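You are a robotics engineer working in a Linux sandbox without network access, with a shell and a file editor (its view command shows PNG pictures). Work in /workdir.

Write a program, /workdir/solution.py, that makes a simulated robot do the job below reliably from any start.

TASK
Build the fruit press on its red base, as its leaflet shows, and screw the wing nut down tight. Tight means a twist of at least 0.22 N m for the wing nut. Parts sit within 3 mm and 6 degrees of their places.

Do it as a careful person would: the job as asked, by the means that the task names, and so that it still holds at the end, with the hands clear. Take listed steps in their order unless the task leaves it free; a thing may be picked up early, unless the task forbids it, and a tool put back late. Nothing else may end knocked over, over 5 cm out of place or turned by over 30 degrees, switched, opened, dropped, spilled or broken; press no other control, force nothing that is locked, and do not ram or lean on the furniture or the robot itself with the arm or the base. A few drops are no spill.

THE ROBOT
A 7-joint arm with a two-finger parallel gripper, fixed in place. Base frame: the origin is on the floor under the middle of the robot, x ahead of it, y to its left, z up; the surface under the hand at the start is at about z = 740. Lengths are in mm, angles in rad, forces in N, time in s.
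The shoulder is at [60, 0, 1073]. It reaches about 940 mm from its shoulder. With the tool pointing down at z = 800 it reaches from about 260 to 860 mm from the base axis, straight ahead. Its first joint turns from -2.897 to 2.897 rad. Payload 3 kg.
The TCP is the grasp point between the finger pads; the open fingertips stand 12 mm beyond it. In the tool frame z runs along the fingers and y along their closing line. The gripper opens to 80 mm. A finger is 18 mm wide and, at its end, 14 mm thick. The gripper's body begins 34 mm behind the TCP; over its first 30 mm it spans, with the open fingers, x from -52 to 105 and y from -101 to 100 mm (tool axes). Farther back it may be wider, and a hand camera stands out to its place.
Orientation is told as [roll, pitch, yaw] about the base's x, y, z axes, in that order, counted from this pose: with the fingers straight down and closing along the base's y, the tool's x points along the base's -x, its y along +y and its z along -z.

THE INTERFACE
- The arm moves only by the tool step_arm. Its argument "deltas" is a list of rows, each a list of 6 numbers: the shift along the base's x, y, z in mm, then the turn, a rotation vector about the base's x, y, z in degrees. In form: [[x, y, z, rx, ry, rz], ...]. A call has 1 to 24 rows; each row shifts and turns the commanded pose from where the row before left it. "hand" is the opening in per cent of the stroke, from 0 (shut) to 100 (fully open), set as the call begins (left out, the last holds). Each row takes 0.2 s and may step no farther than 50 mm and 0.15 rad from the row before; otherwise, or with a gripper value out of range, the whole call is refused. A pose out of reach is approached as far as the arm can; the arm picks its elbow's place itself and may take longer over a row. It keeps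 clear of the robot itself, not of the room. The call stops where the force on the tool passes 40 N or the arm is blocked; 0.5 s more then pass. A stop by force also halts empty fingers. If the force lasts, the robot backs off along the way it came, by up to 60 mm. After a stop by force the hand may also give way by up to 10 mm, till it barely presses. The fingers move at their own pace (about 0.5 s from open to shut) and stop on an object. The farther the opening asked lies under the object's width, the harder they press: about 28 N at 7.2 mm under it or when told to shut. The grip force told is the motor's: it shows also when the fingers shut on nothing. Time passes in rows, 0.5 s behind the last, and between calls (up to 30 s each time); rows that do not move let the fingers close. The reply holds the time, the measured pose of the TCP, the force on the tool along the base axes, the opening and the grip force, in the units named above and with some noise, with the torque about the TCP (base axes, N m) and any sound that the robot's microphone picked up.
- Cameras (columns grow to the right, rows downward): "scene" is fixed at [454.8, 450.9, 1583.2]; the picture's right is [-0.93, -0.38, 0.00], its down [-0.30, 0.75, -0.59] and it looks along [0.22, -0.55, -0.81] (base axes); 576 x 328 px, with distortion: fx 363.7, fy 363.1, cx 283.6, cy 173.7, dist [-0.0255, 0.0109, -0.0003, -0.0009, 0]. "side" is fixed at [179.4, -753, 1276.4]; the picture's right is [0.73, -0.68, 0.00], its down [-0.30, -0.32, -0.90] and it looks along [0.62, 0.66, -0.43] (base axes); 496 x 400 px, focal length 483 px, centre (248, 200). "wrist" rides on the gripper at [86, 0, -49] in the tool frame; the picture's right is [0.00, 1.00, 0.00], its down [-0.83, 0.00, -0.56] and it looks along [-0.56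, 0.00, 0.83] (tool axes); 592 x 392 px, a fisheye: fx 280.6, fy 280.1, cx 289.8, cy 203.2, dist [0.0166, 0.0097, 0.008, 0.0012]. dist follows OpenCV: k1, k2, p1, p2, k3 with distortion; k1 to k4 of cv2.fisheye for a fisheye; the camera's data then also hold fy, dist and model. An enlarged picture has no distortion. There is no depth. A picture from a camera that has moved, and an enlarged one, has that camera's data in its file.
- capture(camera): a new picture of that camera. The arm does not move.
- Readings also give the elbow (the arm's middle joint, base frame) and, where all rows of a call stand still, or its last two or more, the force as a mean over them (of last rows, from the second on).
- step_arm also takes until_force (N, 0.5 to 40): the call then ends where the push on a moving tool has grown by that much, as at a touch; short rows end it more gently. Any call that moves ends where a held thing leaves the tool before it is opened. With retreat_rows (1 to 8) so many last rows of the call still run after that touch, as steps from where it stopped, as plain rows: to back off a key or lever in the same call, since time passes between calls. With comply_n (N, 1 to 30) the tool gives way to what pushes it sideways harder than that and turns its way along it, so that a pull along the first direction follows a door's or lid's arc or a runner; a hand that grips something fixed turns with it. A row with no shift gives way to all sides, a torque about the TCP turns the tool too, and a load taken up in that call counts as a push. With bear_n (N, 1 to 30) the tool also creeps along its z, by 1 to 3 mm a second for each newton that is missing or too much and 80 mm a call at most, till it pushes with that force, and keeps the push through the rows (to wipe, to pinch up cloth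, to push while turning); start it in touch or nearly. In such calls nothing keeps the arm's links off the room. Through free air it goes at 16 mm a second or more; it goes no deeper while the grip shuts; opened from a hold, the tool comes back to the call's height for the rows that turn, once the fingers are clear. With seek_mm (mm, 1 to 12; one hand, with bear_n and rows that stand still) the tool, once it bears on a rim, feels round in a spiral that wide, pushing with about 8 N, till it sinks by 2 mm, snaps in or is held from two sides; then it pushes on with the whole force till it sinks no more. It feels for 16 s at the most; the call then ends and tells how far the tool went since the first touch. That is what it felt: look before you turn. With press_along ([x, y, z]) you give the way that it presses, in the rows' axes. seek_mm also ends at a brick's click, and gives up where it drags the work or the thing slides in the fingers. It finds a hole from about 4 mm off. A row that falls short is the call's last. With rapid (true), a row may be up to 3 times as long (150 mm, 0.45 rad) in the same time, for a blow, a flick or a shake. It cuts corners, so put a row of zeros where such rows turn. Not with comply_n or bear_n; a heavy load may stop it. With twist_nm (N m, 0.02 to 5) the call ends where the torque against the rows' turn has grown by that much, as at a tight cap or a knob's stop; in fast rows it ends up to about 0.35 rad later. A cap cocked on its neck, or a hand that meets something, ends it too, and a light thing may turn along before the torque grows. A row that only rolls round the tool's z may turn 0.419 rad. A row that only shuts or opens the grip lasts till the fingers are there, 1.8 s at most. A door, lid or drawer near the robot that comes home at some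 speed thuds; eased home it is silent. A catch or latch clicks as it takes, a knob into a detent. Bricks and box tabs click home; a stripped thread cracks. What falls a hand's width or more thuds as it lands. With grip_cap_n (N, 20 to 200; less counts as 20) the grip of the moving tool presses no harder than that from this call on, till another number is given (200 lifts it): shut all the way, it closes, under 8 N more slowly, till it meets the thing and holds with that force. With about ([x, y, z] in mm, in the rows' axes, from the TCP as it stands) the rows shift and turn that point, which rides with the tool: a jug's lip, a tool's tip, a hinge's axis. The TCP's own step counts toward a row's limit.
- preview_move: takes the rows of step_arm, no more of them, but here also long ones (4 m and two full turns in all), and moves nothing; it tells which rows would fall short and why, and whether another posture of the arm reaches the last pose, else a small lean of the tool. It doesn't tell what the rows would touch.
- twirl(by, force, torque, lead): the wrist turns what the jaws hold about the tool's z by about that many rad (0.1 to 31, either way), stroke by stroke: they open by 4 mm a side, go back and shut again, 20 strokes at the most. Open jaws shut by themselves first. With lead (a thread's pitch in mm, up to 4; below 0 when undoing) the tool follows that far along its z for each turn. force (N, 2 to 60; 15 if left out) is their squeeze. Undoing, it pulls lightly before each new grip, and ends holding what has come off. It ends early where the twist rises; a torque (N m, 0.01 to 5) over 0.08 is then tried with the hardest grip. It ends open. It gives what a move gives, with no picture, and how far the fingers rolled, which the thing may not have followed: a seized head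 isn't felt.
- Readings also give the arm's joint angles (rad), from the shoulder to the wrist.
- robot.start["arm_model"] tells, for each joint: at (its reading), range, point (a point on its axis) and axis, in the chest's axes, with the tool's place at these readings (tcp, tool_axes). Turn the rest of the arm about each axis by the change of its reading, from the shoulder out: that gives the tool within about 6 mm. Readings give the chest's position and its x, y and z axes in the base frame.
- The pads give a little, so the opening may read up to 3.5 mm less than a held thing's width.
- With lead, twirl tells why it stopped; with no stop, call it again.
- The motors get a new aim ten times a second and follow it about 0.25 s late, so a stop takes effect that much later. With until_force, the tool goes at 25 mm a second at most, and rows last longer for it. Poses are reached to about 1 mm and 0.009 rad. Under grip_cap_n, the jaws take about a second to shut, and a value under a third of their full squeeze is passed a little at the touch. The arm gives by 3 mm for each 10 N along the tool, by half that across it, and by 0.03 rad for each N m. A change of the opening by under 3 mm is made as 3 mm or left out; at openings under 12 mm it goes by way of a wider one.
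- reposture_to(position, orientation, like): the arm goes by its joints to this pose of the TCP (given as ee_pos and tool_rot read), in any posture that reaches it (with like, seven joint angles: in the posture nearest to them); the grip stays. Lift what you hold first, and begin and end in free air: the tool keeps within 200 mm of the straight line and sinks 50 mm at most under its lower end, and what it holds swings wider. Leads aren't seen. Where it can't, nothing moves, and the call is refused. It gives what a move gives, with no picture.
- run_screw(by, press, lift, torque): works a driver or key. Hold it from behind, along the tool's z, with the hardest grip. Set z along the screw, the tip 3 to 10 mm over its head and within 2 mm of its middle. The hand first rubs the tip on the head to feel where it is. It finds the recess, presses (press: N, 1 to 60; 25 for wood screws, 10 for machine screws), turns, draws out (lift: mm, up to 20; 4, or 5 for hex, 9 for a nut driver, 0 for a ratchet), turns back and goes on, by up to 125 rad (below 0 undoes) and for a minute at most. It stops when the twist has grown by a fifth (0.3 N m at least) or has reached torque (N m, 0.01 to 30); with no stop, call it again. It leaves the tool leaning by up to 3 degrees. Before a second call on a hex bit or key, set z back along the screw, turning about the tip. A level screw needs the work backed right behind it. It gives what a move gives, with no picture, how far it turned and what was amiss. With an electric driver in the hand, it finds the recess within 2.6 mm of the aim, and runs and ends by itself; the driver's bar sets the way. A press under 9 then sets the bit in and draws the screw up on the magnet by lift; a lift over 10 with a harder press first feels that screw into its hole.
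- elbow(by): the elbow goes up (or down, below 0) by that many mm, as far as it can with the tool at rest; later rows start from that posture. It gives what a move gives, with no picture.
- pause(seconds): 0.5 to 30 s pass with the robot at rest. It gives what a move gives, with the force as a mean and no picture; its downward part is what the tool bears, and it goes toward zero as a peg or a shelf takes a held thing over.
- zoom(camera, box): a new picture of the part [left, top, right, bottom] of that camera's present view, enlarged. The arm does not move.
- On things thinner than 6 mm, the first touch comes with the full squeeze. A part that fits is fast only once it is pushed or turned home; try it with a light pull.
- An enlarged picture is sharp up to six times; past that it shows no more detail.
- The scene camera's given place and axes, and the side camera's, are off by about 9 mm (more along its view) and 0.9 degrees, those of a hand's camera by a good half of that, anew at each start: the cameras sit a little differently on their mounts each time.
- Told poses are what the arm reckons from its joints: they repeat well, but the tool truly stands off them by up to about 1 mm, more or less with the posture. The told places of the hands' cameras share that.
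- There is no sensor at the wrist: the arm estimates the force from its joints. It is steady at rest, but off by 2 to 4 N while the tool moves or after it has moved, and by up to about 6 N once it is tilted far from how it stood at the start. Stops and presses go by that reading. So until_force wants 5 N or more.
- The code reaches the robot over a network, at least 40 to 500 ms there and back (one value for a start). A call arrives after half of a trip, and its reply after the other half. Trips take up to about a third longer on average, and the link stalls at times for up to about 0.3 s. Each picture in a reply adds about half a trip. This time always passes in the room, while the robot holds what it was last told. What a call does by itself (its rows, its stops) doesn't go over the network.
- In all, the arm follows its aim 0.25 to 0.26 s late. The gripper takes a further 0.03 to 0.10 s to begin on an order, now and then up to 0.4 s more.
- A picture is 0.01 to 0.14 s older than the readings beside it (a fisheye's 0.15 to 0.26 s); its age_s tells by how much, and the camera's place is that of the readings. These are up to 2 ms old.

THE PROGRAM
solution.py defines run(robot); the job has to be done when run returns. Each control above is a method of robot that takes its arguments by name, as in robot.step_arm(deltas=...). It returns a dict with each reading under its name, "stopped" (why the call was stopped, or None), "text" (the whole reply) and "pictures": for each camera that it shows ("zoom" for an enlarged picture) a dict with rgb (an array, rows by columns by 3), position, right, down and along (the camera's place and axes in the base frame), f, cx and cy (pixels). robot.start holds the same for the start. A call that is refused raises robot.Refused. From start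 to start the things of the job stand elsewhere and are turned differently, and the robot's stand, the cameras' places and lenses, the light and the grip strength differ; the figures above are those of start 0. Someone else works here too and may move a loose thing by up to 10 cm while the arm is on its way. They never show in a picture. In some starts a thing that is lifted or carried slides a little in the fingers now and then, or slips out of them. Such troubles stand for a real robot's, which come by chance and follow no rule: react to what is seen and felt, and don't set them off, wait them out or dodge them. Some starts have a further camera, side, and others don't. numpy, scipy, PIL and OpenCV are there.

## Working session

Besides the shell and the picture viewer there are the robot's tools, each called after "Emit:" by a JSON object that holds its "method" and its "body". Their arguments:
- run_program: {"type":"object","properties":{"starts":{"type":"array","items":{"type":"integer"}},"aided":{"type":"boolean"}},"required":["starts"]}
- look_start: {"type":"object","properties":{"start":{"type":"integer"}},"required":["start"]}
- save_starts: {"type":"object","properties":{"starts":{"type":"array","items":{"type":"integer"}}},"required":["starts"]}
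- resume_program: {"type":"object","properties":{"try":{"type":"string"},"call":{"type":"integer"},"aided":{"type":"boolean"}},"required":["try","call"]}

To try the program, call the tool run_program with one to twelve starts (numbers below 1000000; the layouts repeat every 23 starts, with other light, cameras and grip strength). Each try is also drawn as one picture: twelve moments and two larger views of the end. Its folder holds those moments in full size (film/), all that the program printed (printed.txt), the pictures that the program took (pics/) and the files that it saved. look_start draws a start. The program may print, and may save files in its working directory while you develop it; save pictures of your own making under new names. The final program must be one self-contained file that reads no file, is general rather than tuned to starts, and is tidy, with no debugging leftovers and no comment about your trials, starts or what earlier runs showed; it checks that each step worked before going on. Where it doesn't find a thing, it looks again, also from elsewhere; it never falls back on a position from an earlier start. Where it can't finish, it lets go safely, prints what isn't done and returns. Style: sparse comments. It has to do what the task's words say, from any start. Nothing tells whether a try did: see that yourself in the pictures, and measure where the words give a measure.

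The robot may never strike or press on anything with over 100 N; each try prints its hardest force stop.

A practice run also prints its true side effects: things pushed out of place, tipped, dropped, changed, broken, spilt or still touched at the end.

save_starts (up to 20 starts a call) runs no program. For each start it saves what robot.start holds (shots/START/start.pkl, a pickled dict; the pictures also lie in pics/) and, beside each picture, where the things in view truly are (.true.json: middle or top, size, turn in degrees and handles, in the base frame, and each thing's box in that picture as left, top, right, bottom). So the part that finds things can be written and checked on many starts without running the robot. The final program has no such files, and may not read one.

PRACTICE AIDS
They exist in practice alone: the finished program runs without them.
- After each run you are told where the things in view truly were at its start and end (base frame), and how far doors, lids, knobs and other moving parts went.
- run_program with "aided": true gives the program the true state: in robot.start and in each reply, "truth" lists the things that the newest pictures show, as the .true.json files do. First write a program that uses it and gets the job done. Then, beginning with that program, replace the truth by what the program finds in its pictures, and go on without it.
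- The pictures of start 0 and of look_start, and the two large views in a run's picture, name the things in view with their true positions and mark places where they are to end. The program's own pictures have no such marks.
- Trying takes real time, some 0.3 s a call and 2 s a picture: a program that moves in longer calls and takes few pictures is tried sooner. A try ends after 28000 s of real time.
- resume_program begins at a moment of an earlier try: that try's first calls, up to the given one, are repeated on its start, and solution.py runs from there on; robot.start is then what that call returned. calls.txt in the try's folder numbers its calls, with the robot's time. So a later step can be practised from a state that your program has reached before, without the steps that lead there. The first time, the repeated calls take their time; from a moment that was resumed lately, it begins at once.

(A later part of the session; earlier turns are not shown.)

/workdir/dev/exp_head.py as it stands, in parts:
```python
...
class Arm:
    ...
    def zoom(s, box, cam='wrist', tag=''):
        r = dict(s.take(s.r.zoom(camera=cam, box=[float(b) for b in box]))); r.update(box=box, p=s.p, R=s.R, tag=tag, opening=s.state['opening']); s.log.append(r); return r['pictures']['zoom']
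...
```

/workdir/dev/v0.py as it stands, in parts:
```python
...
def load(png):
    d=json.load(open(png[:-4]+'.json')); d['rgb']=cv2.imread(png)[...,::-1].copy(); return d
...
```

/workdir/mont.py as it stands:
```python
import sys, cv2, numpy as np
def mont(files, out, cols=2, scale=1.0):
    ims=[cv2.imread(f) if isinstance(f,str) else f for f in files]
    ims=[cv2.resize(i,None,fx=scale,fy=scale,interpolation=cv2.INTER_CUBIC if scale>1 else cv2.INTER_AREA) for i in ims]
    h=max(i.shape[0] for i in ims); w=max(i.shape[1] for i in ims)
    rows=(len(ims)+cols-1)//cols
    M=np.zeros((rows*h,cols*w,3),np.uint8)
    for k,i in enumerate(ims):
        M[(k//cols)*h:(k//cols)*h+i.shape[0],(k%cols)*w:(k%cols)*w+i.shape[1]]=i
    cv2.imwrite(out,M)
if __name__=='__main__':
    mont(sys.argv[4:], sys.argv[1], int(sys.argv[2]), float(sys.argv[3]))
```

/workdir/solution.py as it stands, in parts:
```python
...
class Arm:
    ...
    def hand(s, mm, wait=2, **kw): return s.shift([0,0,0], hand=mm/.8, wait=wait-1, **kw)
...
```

```bash
cd /workdir; python3 - <<'E'
import pickle,numpy as np
from scipy.spatial.transform import Rotation as Rot
np.set_printoptions(precision=2,suppress=True,linewidth=200)
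for s in range(12):
    d=pickle.load(open(f'shots/{s}/start.pkl','rb')); w=d['pictures']['wrist']
    R=Rot.from_euler('xyz',d['tool_rot']).as_matrix()@np.diag([-1.,1,-1])
    print(s,np.array(d['ee_pos']),d['tool_rot'],R.T@(np.array(w['position'])-d['ee_pos']),R.T@w['along'],R.T@w['right'],w['rgb'].shape,round(w['f']),round(w['cx']),round(w['cy']),w.get('model'),np.array(d['arm_model']['joints'][0]['point'] if 'joints' in d['arm_model'] else 0),d['chest position'])
print(list(d)); print(d['arm_model'])
E
cat runs/013_start1/pics/$(ls runs/013_start1/pics | grep zoom.json | tail -1); python3 mont.py pics/m1.png 4 0.6 $(for s in 0 1 2 3 4 5 6 7 8 9 10 11; do echo shots/$s/pics/000_wrist.png; done)
```

```text
0 [ 404.  -268.7 1135.8] [0.0, 0.0, 0.0] [ 86.3  -0.6 -49. ] [-0.56  0.    0.83] [0. 1. 0.] (392, 592, 3) 281 290 203 fisheye 0 [-0.0, 0.1, 1073.1]
1 [ 456.6 -164.9 1090. ] [0.0, -0.002, 0.0] [ 85.3   -0.2  -49.17] [-0.56 -0.    0.83] [0. 1. 0.] (392, 592, 3) 281 290 203 fisheye 0 [-0.1, -0.0, 1072.9]
2 [ 506.4  -46.7 1051.2] [0.0, 0.0, 0.0] [ 85.8   0.3 -49.3] [-0.56 -0.    0.83] [-0.  1.  0.] (392, 592, 3) 281 290 203 fisheye 0 [-0.0, -0.1, 1072.9]
3 [ 447.8  315.3 1133.9] [0.0, 0.0, 0.0] [ 85.4   0.3 -49.1] [-0.56 -0.    0.83] [-0.  1.  0.] (392, 592, 3) 281 290 203 fisheye 0 [-0.0, 0.1, 1073.0]
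4 [ 194.9  340.4 1075.6] [0.0, -0.002, 0.005] [ 85.6    0.13 -49.07] [-0.56 -0.    0.83] [0. 1. 0.] (392, 592, 3) 281 290 203 fisheye 0 [0.1, 0.0, 1073.0]
5 [ 471.8   65.5 1130.2] [0.0, 0.0, 0.0] [ 85.7   0.2 -48.9] [-0.56 -0.    0.83] [0. 1. 0.] (392, 592, 3) 281 290 203 fisheye 0 [0.1, 0.1, 1073.1]
6 [ 485.1  272.7 1121.8] [0.0, 0.0, 0.0] [ 85.5  -0.3 -49. ] [-0.56  0.    0.83] [0. 1. 0.] (392, 592, 3) 281 290 203 fisheye 0 [0.1, 0.1, 1073.0]
7 [ 480.8 -197.1 1120.3] [0.0, -0.002, -0.002] [ 85.8    0.43 -49.37] [-0.56  0.    0.83] [ 0.  1. -0.] (392, 592, 3) 281 290 203 fisheye 0 [-0.0, 0.0, 1072.9]
8 [ 437.1  226.5 1120.2] [0.0, 0.0, 0.0] [ 85.5  -0.5 -49.1] [-0.56 -0.    0.83] [-0.  1.  0.] (392, 592, 3) 281 290 203 fisheye 0 [-0.1, 0.1, 1073.0]
9 [ 298.   382.6 1155.2] [0.0, 0.0, 0.002] [ 86.     0.57 -49.2 ] [-0.56  0.    0.83] [0. 1. 0.] (392, 592, 3) 281 290 203 fisheye 0 [-0.1, -0.1, 1072.9]
10 [ 319.6  459.7 1074.6] [0.0, 0.0, 0.0] [ 86.6  -0.2 -49.4] [-0.56 -0.    0.83] [0. 1. 0.] (392, 592, 3) 281 290 203 fisheye 0 [-0.1, -0.1, 1073.0]
11 [ 438.3  -84.8 1064.9] [0.0, 0.0, 0.0] [ 85.5  -0.3 -49. ] [-0.56  0.    0.83] [-0.  1. -0.] (392, 592, 3) 281 290 203 fisheye 0 [-0.1, -0.1, 1073.1]
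['stopped', 'text', 'clock', 'ee_pos', 'tool_rot', 'contact_force', 'wrist_torque', 'opening', 'finger_force', 'joint angles', 'elbow', 'chest position', 'chest axes', 'pictures', 'arm_model']
{'at': [-0.20525, -0.48555, -0.01466, 2.57611, -0.0075, 1.05069, -0.21415], 'range': [[-2.86234, 2.86234], [-1.72788, 1.72788], [-2.86234, 2.86234], [0.10472, 3.03687], [-2.86234, 2.86234], [-0.57596, 3.12414], [-3.64774, 2.07694]], 'point': [[60.0, 0.0, 0.0], [60.0, 0.0, 0.0], [-84.4, 30.1, 279.5], [-13.2, 14.0, 318.0], [352.4, -66.2, 198.8], [352.4, -66.2, 198.8], [438.4, -84.9, 91.9]], 'axis': [[0.0, 0.0, 1.0], [0.2039, 0.979, 0.0], [-0.4569, 0.0951, 0.8844], [0.2165, 0.9763, 0.0068], [0.8481, -0.1846, -0.4967], [0.2129, 0.9771, 0.0004], [0.0004, 0.0003, -1.0]], 'slides': [False, False, False, False, False, False, False], 'tcp': [438.4, -84.9, -8.1], 'tool_axes': [[-1.0, 0.0004, -0.0004], [0.0004, 1.0, 0.0003], [0.0004, 0.0003, -1.0]]}
{"position": [338.3, 72.8, 849.6], "right": [0.0013, 1.0, 0.0071], "down": [0.8283, -0.0052, 0.5603], "along": [0.5603, 0.0052, -0.8283], "f": 783.1, "cx": 296.2, "cy": 169.5, "age_s": 0.211}
```

View /workdir/pics/m1.png

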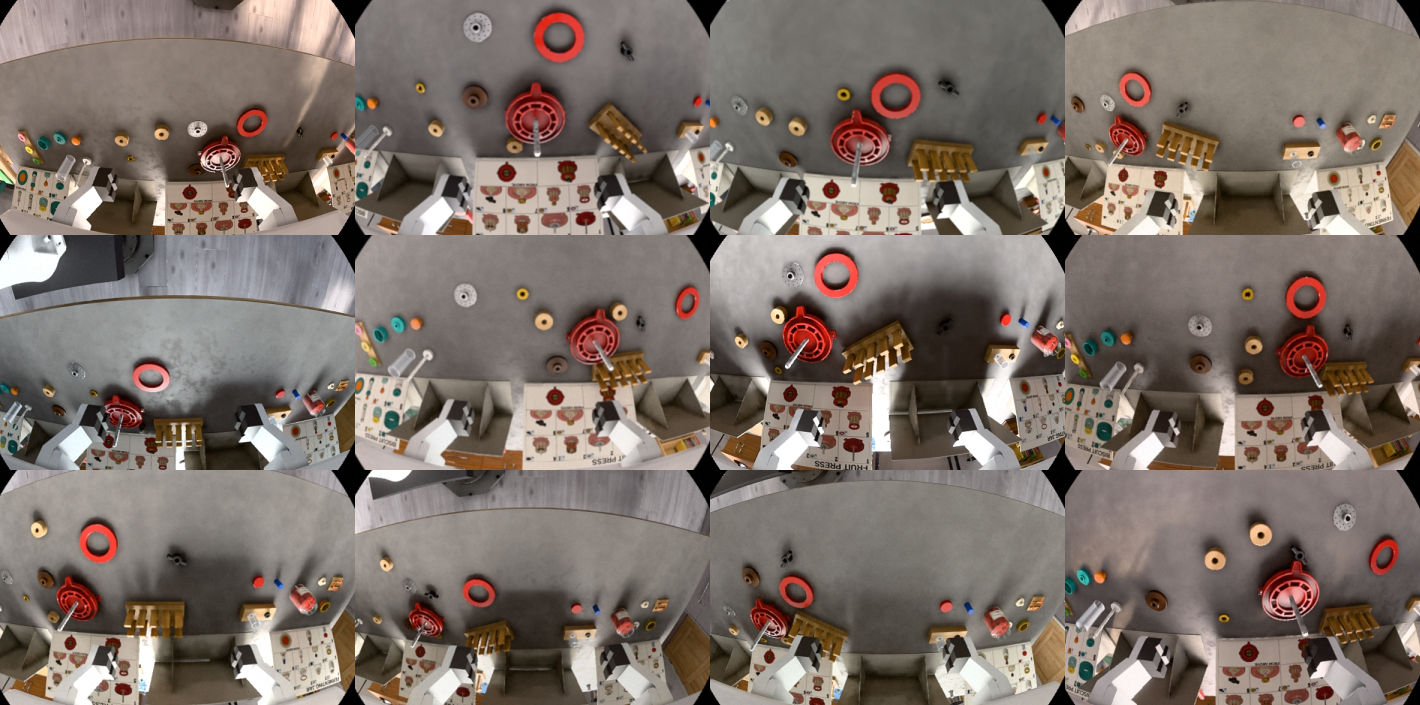

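```bash
cd /workdir; python3 - <<'E'
import pickle,numpy as np
from scipy.spatial.transform import Rotation as Rot
np.set_printoptions(precision=2,suppress=True,linewidth=200)
L=pickle.load(open('runs/006_start1/log.pkl','rb'))
a=np.arctan2(.5626,.8267); C=np.array([[0,1,0],[-np.cos(a),0,-np.sin(a)],[-np.sin(a),0,np.cos(a)]]).T
for r in L[:22]:
    for k,w in r['pictures'].items():
        if np.linalg.norm(np.array(w['position'])-r['p'])>120: continue
        Rc=Rot.from_matrix(np.array([w['right'],w['down'],w['along']]).T).as_matrix(); Rt=Rc@C.T
        print(k,r['p'],Rot.from_matrix(r['R']@np.diag([-1,1,-1])).as_euler('zyx'),Rt.T@(np.array(w['position'])-r['p']),Rot.from_matrix(r['R'].T@Rt).as_rotvec()*1000)
E
```

```text
zoom [ 471.7 -150.5 1066. ] [ 0. -0.  0.] [ 85.27  -0.08 -49.15] [1.   1.42 1.22]
wrist [ 471.7 -150.5 1066. ] [ 0. -0.  0.] [ 85.28  -0.08 -49.14] [0.96 1.5  1.19]
zoom [ 617.9 -150.1  993.5] [ 0. -0. -0.] [ 85.57  -0.07 -49.05] [ 0.17  1.42 -0.39]
wrist [ 617.9 -150.1  993.5] [ 0. -0. -0.] [ 85.57  -0.07 -48.95] [ 0.17  1.42 -0.39]
zoom [ 641.  -150.4  928.9] [ 0.   0.5 -0. ] [ 85.57  -0.18 -49.44] [ 0.47  0.89 -0.48]
wrist [ 641.  -150.4  928.9] [ 0.   0.5 -0. ] [ 85.57  -0.18 -49.44] [ 0.47  0.89 -0.48]
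zoom [ 626.2 -150.2 1078.3] [ 0.   0.5 -0. ] [ 85.58  -0.33 -49.42] [-0.06  1.08  1.54]
wrist [ 626.2 -150.2 1078.3] [ 0.   0.5 -0. ] [ 85.62  -0.32 -49.51] [-0.04  0.99  1.5 ]
zoom [ 606.8 -216.7  958.1] [1.5 0.  0. ] [ 86.58  -0.55 -48.98] [-0.1   2.24  1.28]
wrist [ 606.8 -216.7  958.1] [1.5 0.  0. ] [ 86.58  -0.55 -48.98] [-0.1   2.24  1.28]
zoom [ 606.2 -220.1 1104. ] [1.5 0.  0. ] [ 85.89  -0.29 -48.79] [0.29 2.12 1.02]
wrist [ 606.2 -220.1 1104. ] [1.5 0.  0. ] [ 85.79  -0.28 -48.89] [0.32 2.11 0.92]
zoom [ 667.4 -184.6  958.1] [ 2.6 -0.  -0. ] [ 86.3   -0.1  -49.19] [-1.1  -0.46 -0.28]
wrist [ 667.4 -184.6  958.1] [ 2.6 -0.  -0. ] [ 86.3  -0.1 -49.3] [-1.11 -0.55 -0.29]
zoom [ 545.2 -150.6  958.4] [0. 0. 0.] [ 85.33  -0.37 -48.75] [1.33 0.56 0.08]
wrist [ 545.2 -150.6  958.4] [0. 0. 0.] [ 85.32  -0.38 -48.86] [1.38 0.42 0.08]
zoom [606.5 -83.9 958. ] [-1.5  0.   0. ] [ 85.74   0.59 -49.41] [ 0.71 -0.89  1.11]
wrist [606.5 -83.9 958. ] [-1.5  0.   0. ] [ 85.73   0.69 -49.51] [ 0.59 -0.89  1.13]
zoom [ 596.8   49.3 1014.5] [-1.5  0.   0. ] [ 85.99   0.23 -49.06] [ 0.59 -0.37  0.92]
wrist [ 596.8   49.3 1014.5] [-1.5  0.   0. ] [ 85.99   0.23 -49.06] [ 0.59 -0.37  0.92]
```

```bash
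cd /workdir; mkdir -p src; cat > src/a_head.py <<'E'
"""Builds the fruit press on its base and screws the wing nut down tight.

Things are found by fitting their edges to enlarged pictures of the wrist camera.
Lengths are in mm; the hand's orientation is (yaw, pitch, roll) with the yaw unwrapped.
"""
from dataclasses import dataclass, field
from itertools import product

import cv2
import numpy as np
from scipy.optimize import least_squares
from scipy.spatial.transform import Rotation

UP = np.array([0., 0., 1.])
SHOULDER = np.array([60., 0., 1073.])
CAMERA_AT = np.array([86., 0., -49.])
CAMERA_AXES = np.array([[0, 1, 0], [-.8267, 0, -.5626], [-.5626, 0, .8267]]).T
YAW_RANGE = (-1.9, 3.3)


class GiveUp(Exception):
    pass


def turn(yaw, pitch=0., roll=0.):
    return Rotation.from_euler('xyz', [roll, pitch, yaw]).as_matrix()


def tool_axes(angles):
    return turn(*angles) * [-1, 1, -1]


def heading(angle):
    return np.array([np.cos(angle), np.sin(angle), 0.])


def azimuth(p):
    return np.arctan2(p[1] - SHOULDER[1], p[0] - SHOULDER[0])


def apart(a, b):
    return np.hypot(a[0] - b[0], a[1] - b[1])


def level(p, z):
    return np.array([p[0], p[1], z])


def yaws_like(yaw, period, p):
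    """The yaws, a whole number of periods from this one, that the wrist can take at p."""
    low, high = azimuth(p) + np.array(YAW_RANGE)
    return np.arange(low + (yaw - low) % period, high, period)


E
cat > src/d_arm.py <<'E'
# ---------------------------------------------------------------- the arm

class Arm:
    def __init__(self, robot):
        self.robot = robot
        self.mount = np.zeros(6)
        self.read(robot.start)
        picture = robot.capture(camera='wrist')['pictures']['wrist']
        self.lens = picture['f'], np.array([picture['cx'], picture['cy']]), picture['rgb'].shape[1::-1]

    def read(self, reply):
        self.reply = reply
        self.p = np.array(reply['ee_pos'], float)
        self.opening = reply['opening']
        roll, pitch, yaw = reply['tool_rot']
        joints = reply['joint angles']
        near = azimuth(self.p) - joints[6]
        self.angles = np.array([near + (yaw - near + np.pi) % (2 * np.pi) - np.pi, pitch, roll])

    def step(self, rows, opening=None, **options):
        """Runs the rows; tells whether they ran to their end."""
        if opening is not None:
            options['hand'] = float(np.clip(opening / .8, 0, 100))
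        rows = np.asarray(rows, float).tolist()
        for i in range(0, len(rows), 24):
            self.read(self.robot.step_arm(deltas=rows[i:i + 24], **options))
            note(self, rows[i:i + 24], options)  #dbg
            if self.reply['stopped'] or 'short by' in self.reply['text']:
                return False
        return True

    def go(self, p, angles=None, pace=45., **options):
        angles = self.angles if angles is None else np.asarray(angles, float)
        way, swing = p - self.p, angles - self.angles
        n = int(max(np.linalg.norm(way) / pace, np.abs(swing[0]) / .14 + np.linalg.norm(swing[1:]) / .14)) + 1
        axes = [turn(*(self.angles + swing * i / n)) for i in range(n + 1)]
        turns = [Rotation.from_matrix(b @ a.T).as_rotvec(degrees=True) for a, b in zip(axes, axes[1:])]
        return self.step([np.r_[way / n, t] for t in turns], **options)

    def shift(self, way, pace=45., **options):
        n = int(np.linalg.norm(way) / pace) + 1
        return self.step([np.r_[np.asarray(way) / n, 0, 0, 0]] * n, **options)

    def rise(self, z, **options):
        return self.p[2] > z - 1 or self.shift(UP * (z - self.p[2]), **options)

    def feel_down(self, z, force=7., pace=3.):
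        """Sinks to z; tells whether it got there without touching anything."""
        return self.shift(UP * (z - self.p[2]), pace, until_force=force)

    def settle(self, p, across=np.eye(3)[:2], within=.45):
        for _ in range(6):
            off = p - self.p
            if np.abs(across @ off).max() < within and np.abs(off).max() < 1.:
                return
            self.shift(off * .8)

    def grip(self, opening):
        self.step(np.zeros((2, 6)), opening)

    def view(self, target, radius):
        """An enlarged wrist picture of the ball of that radius round target."""
        f, middle, size = self.lens
        axes = tool_axes(self.angles)
        q = (target - self.p - axes @ CAMERA_AT) @ axes @ CAMERA_AXES
        side = np.hypot(q[0], q[1]) + 1e-9
        half = np.clip(f * np.arctan(radius / np.linalg.norm(q)), 50, 170)
        centre = np.clip(middle + f * np.arctan2(side, q[2]) * q[:2] / side, half, np.array(size) - half)
        reply = self.robot.zoom(camera='wrist', box=np.r_[centre - half, centre + half].round(2).tolist())
        keep(self, reply, target, radius)  #dbg
        return View(reply['pictures']['zoom'], self.p, self.opening, self.mount)


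def wrist_points(p, axes):
    flange = p - 207 * axes[:, 2]
    back = SHOULDER - flange
    back -= (back @ axes[:, 2]) * axes[:, 2]
    return flange, flange + 88 * back / np.linalg.norm(back)


def reachable(p, angles):
    wrist = wrist_points(p, tool_axes(angles))[1]
    return (250 < np.linalg.norm(wrist - SHOULDER) < 706 and apart(p, SHOULDER) > 230
            and YAW_RANGE[0] <= angles[0] - azimuth(p) <= YAW_RANGE[1])


E
cat > src/b_view.py <<'E'
# ---------------------------------------------------------------- pictures

class View:
    """An enlarged wrist picture; mount corrects the camera's place (mm) and turn (0.01 rad) on the hand."""

    def __init__(self, picture, tcp, opening, mount):
        self.rgb = picture['rgb']
        self.f = picture['f']
        self.middle = np.array([picture['cx'], picture['cy']]) - .5
        self.told = Rotation.from_matrix(np.array([picture[k] for k in ('right', 'down', 'along')]).T).as_matrix()
        self.tcp, self.tool, self.opening = tcp, self.told @ CAMERA_AXES.T, opening
        self.remount(mount)
E
cat > src/z_dbg.py <<'E'
import pickle as _pickle, os as _os
np.set_printoptions(precision=2, suppress=True, linewidth=220)
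_LOG = []
_KNOWN = ('clock','ee_pos','tool_rot','contact_force','wrist_torque','opening','finger_force','joint angles','elbow','chest position','chest axes',"joints allow a turn about the tool's z of",'mean force','truth','stops so far')
def note(arm, rows, options):
    r = arm.reply
    extra = [l[:90] for l in r['text'].split('\n') if l.split(':')[0] not in _KNOWN]
    with open('moves.txt', 'a') as f:
        print('%.1f' % r['clock'], len(rows), np.sum(rows, 0).round(1), options, '->', arm.p, arm.angles, 'F', r['contact_force'], r['wrist_torque'], 'op', r['opening'], 'elb', r['elbow'], extra or '', file=f)
    if any('heard' in l or 'limit' in l or 'short' in l or 'blocked' in l for l in extra): print('  ! %.1f' % r['clock'], arm.p, extra)
def keep(arm, reply, target, radius):
    pic = {k: v for k, v in reply['pictures']['zoom'].items() if k != 'rgb'}
    _LOG.append(dict(pic=pic, tcp=arm.p, angles=arm.angles, opening=arm.opening, mount=arm.mount, target=target, radius=radius, truth=reply.get('truth'), clock=arm.reply['clock']))
    _pickle.dump(_LOG, open('views.pkl', 'wb'))
def dbg(*a):
    print('[%d %.0f]' % (len(_LOG) - 1, _LOG[-1]['clock'] if _LOG else 0), *a)
E
cat src/a_head.py src/b_view.py > solution.py; cat >> solution.py <<'E'
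    def remount(self, m): pass
E
cat src/d_arm.py src/z_dbg.py >> solution.py; cat >> solution.py <<'E'
def run(robot):
    a = Arm(robot); a.rise(1060)
    for x, ys in ((740, (-330, -30, 270, 570)), (480, (570, 270, -30, -330))):
        for y in ys:
            P = np.array([x, y, 740.])
            for lean in (.2, .39, .55, .7):
                ang = (azimuth(P), .39 - lean, 0); cam = P + 430 * turn(ang[0], -lean) @ UP
                p = cam - tool_axes(ang) @ CAMERA_AT
                if reachable(p, ang): break
            a.go(p, ang); a.shift([0, 0, 0]); a.view(P, 220); print(P, lean, a.p - p)
E
```

```text
(no output)
```

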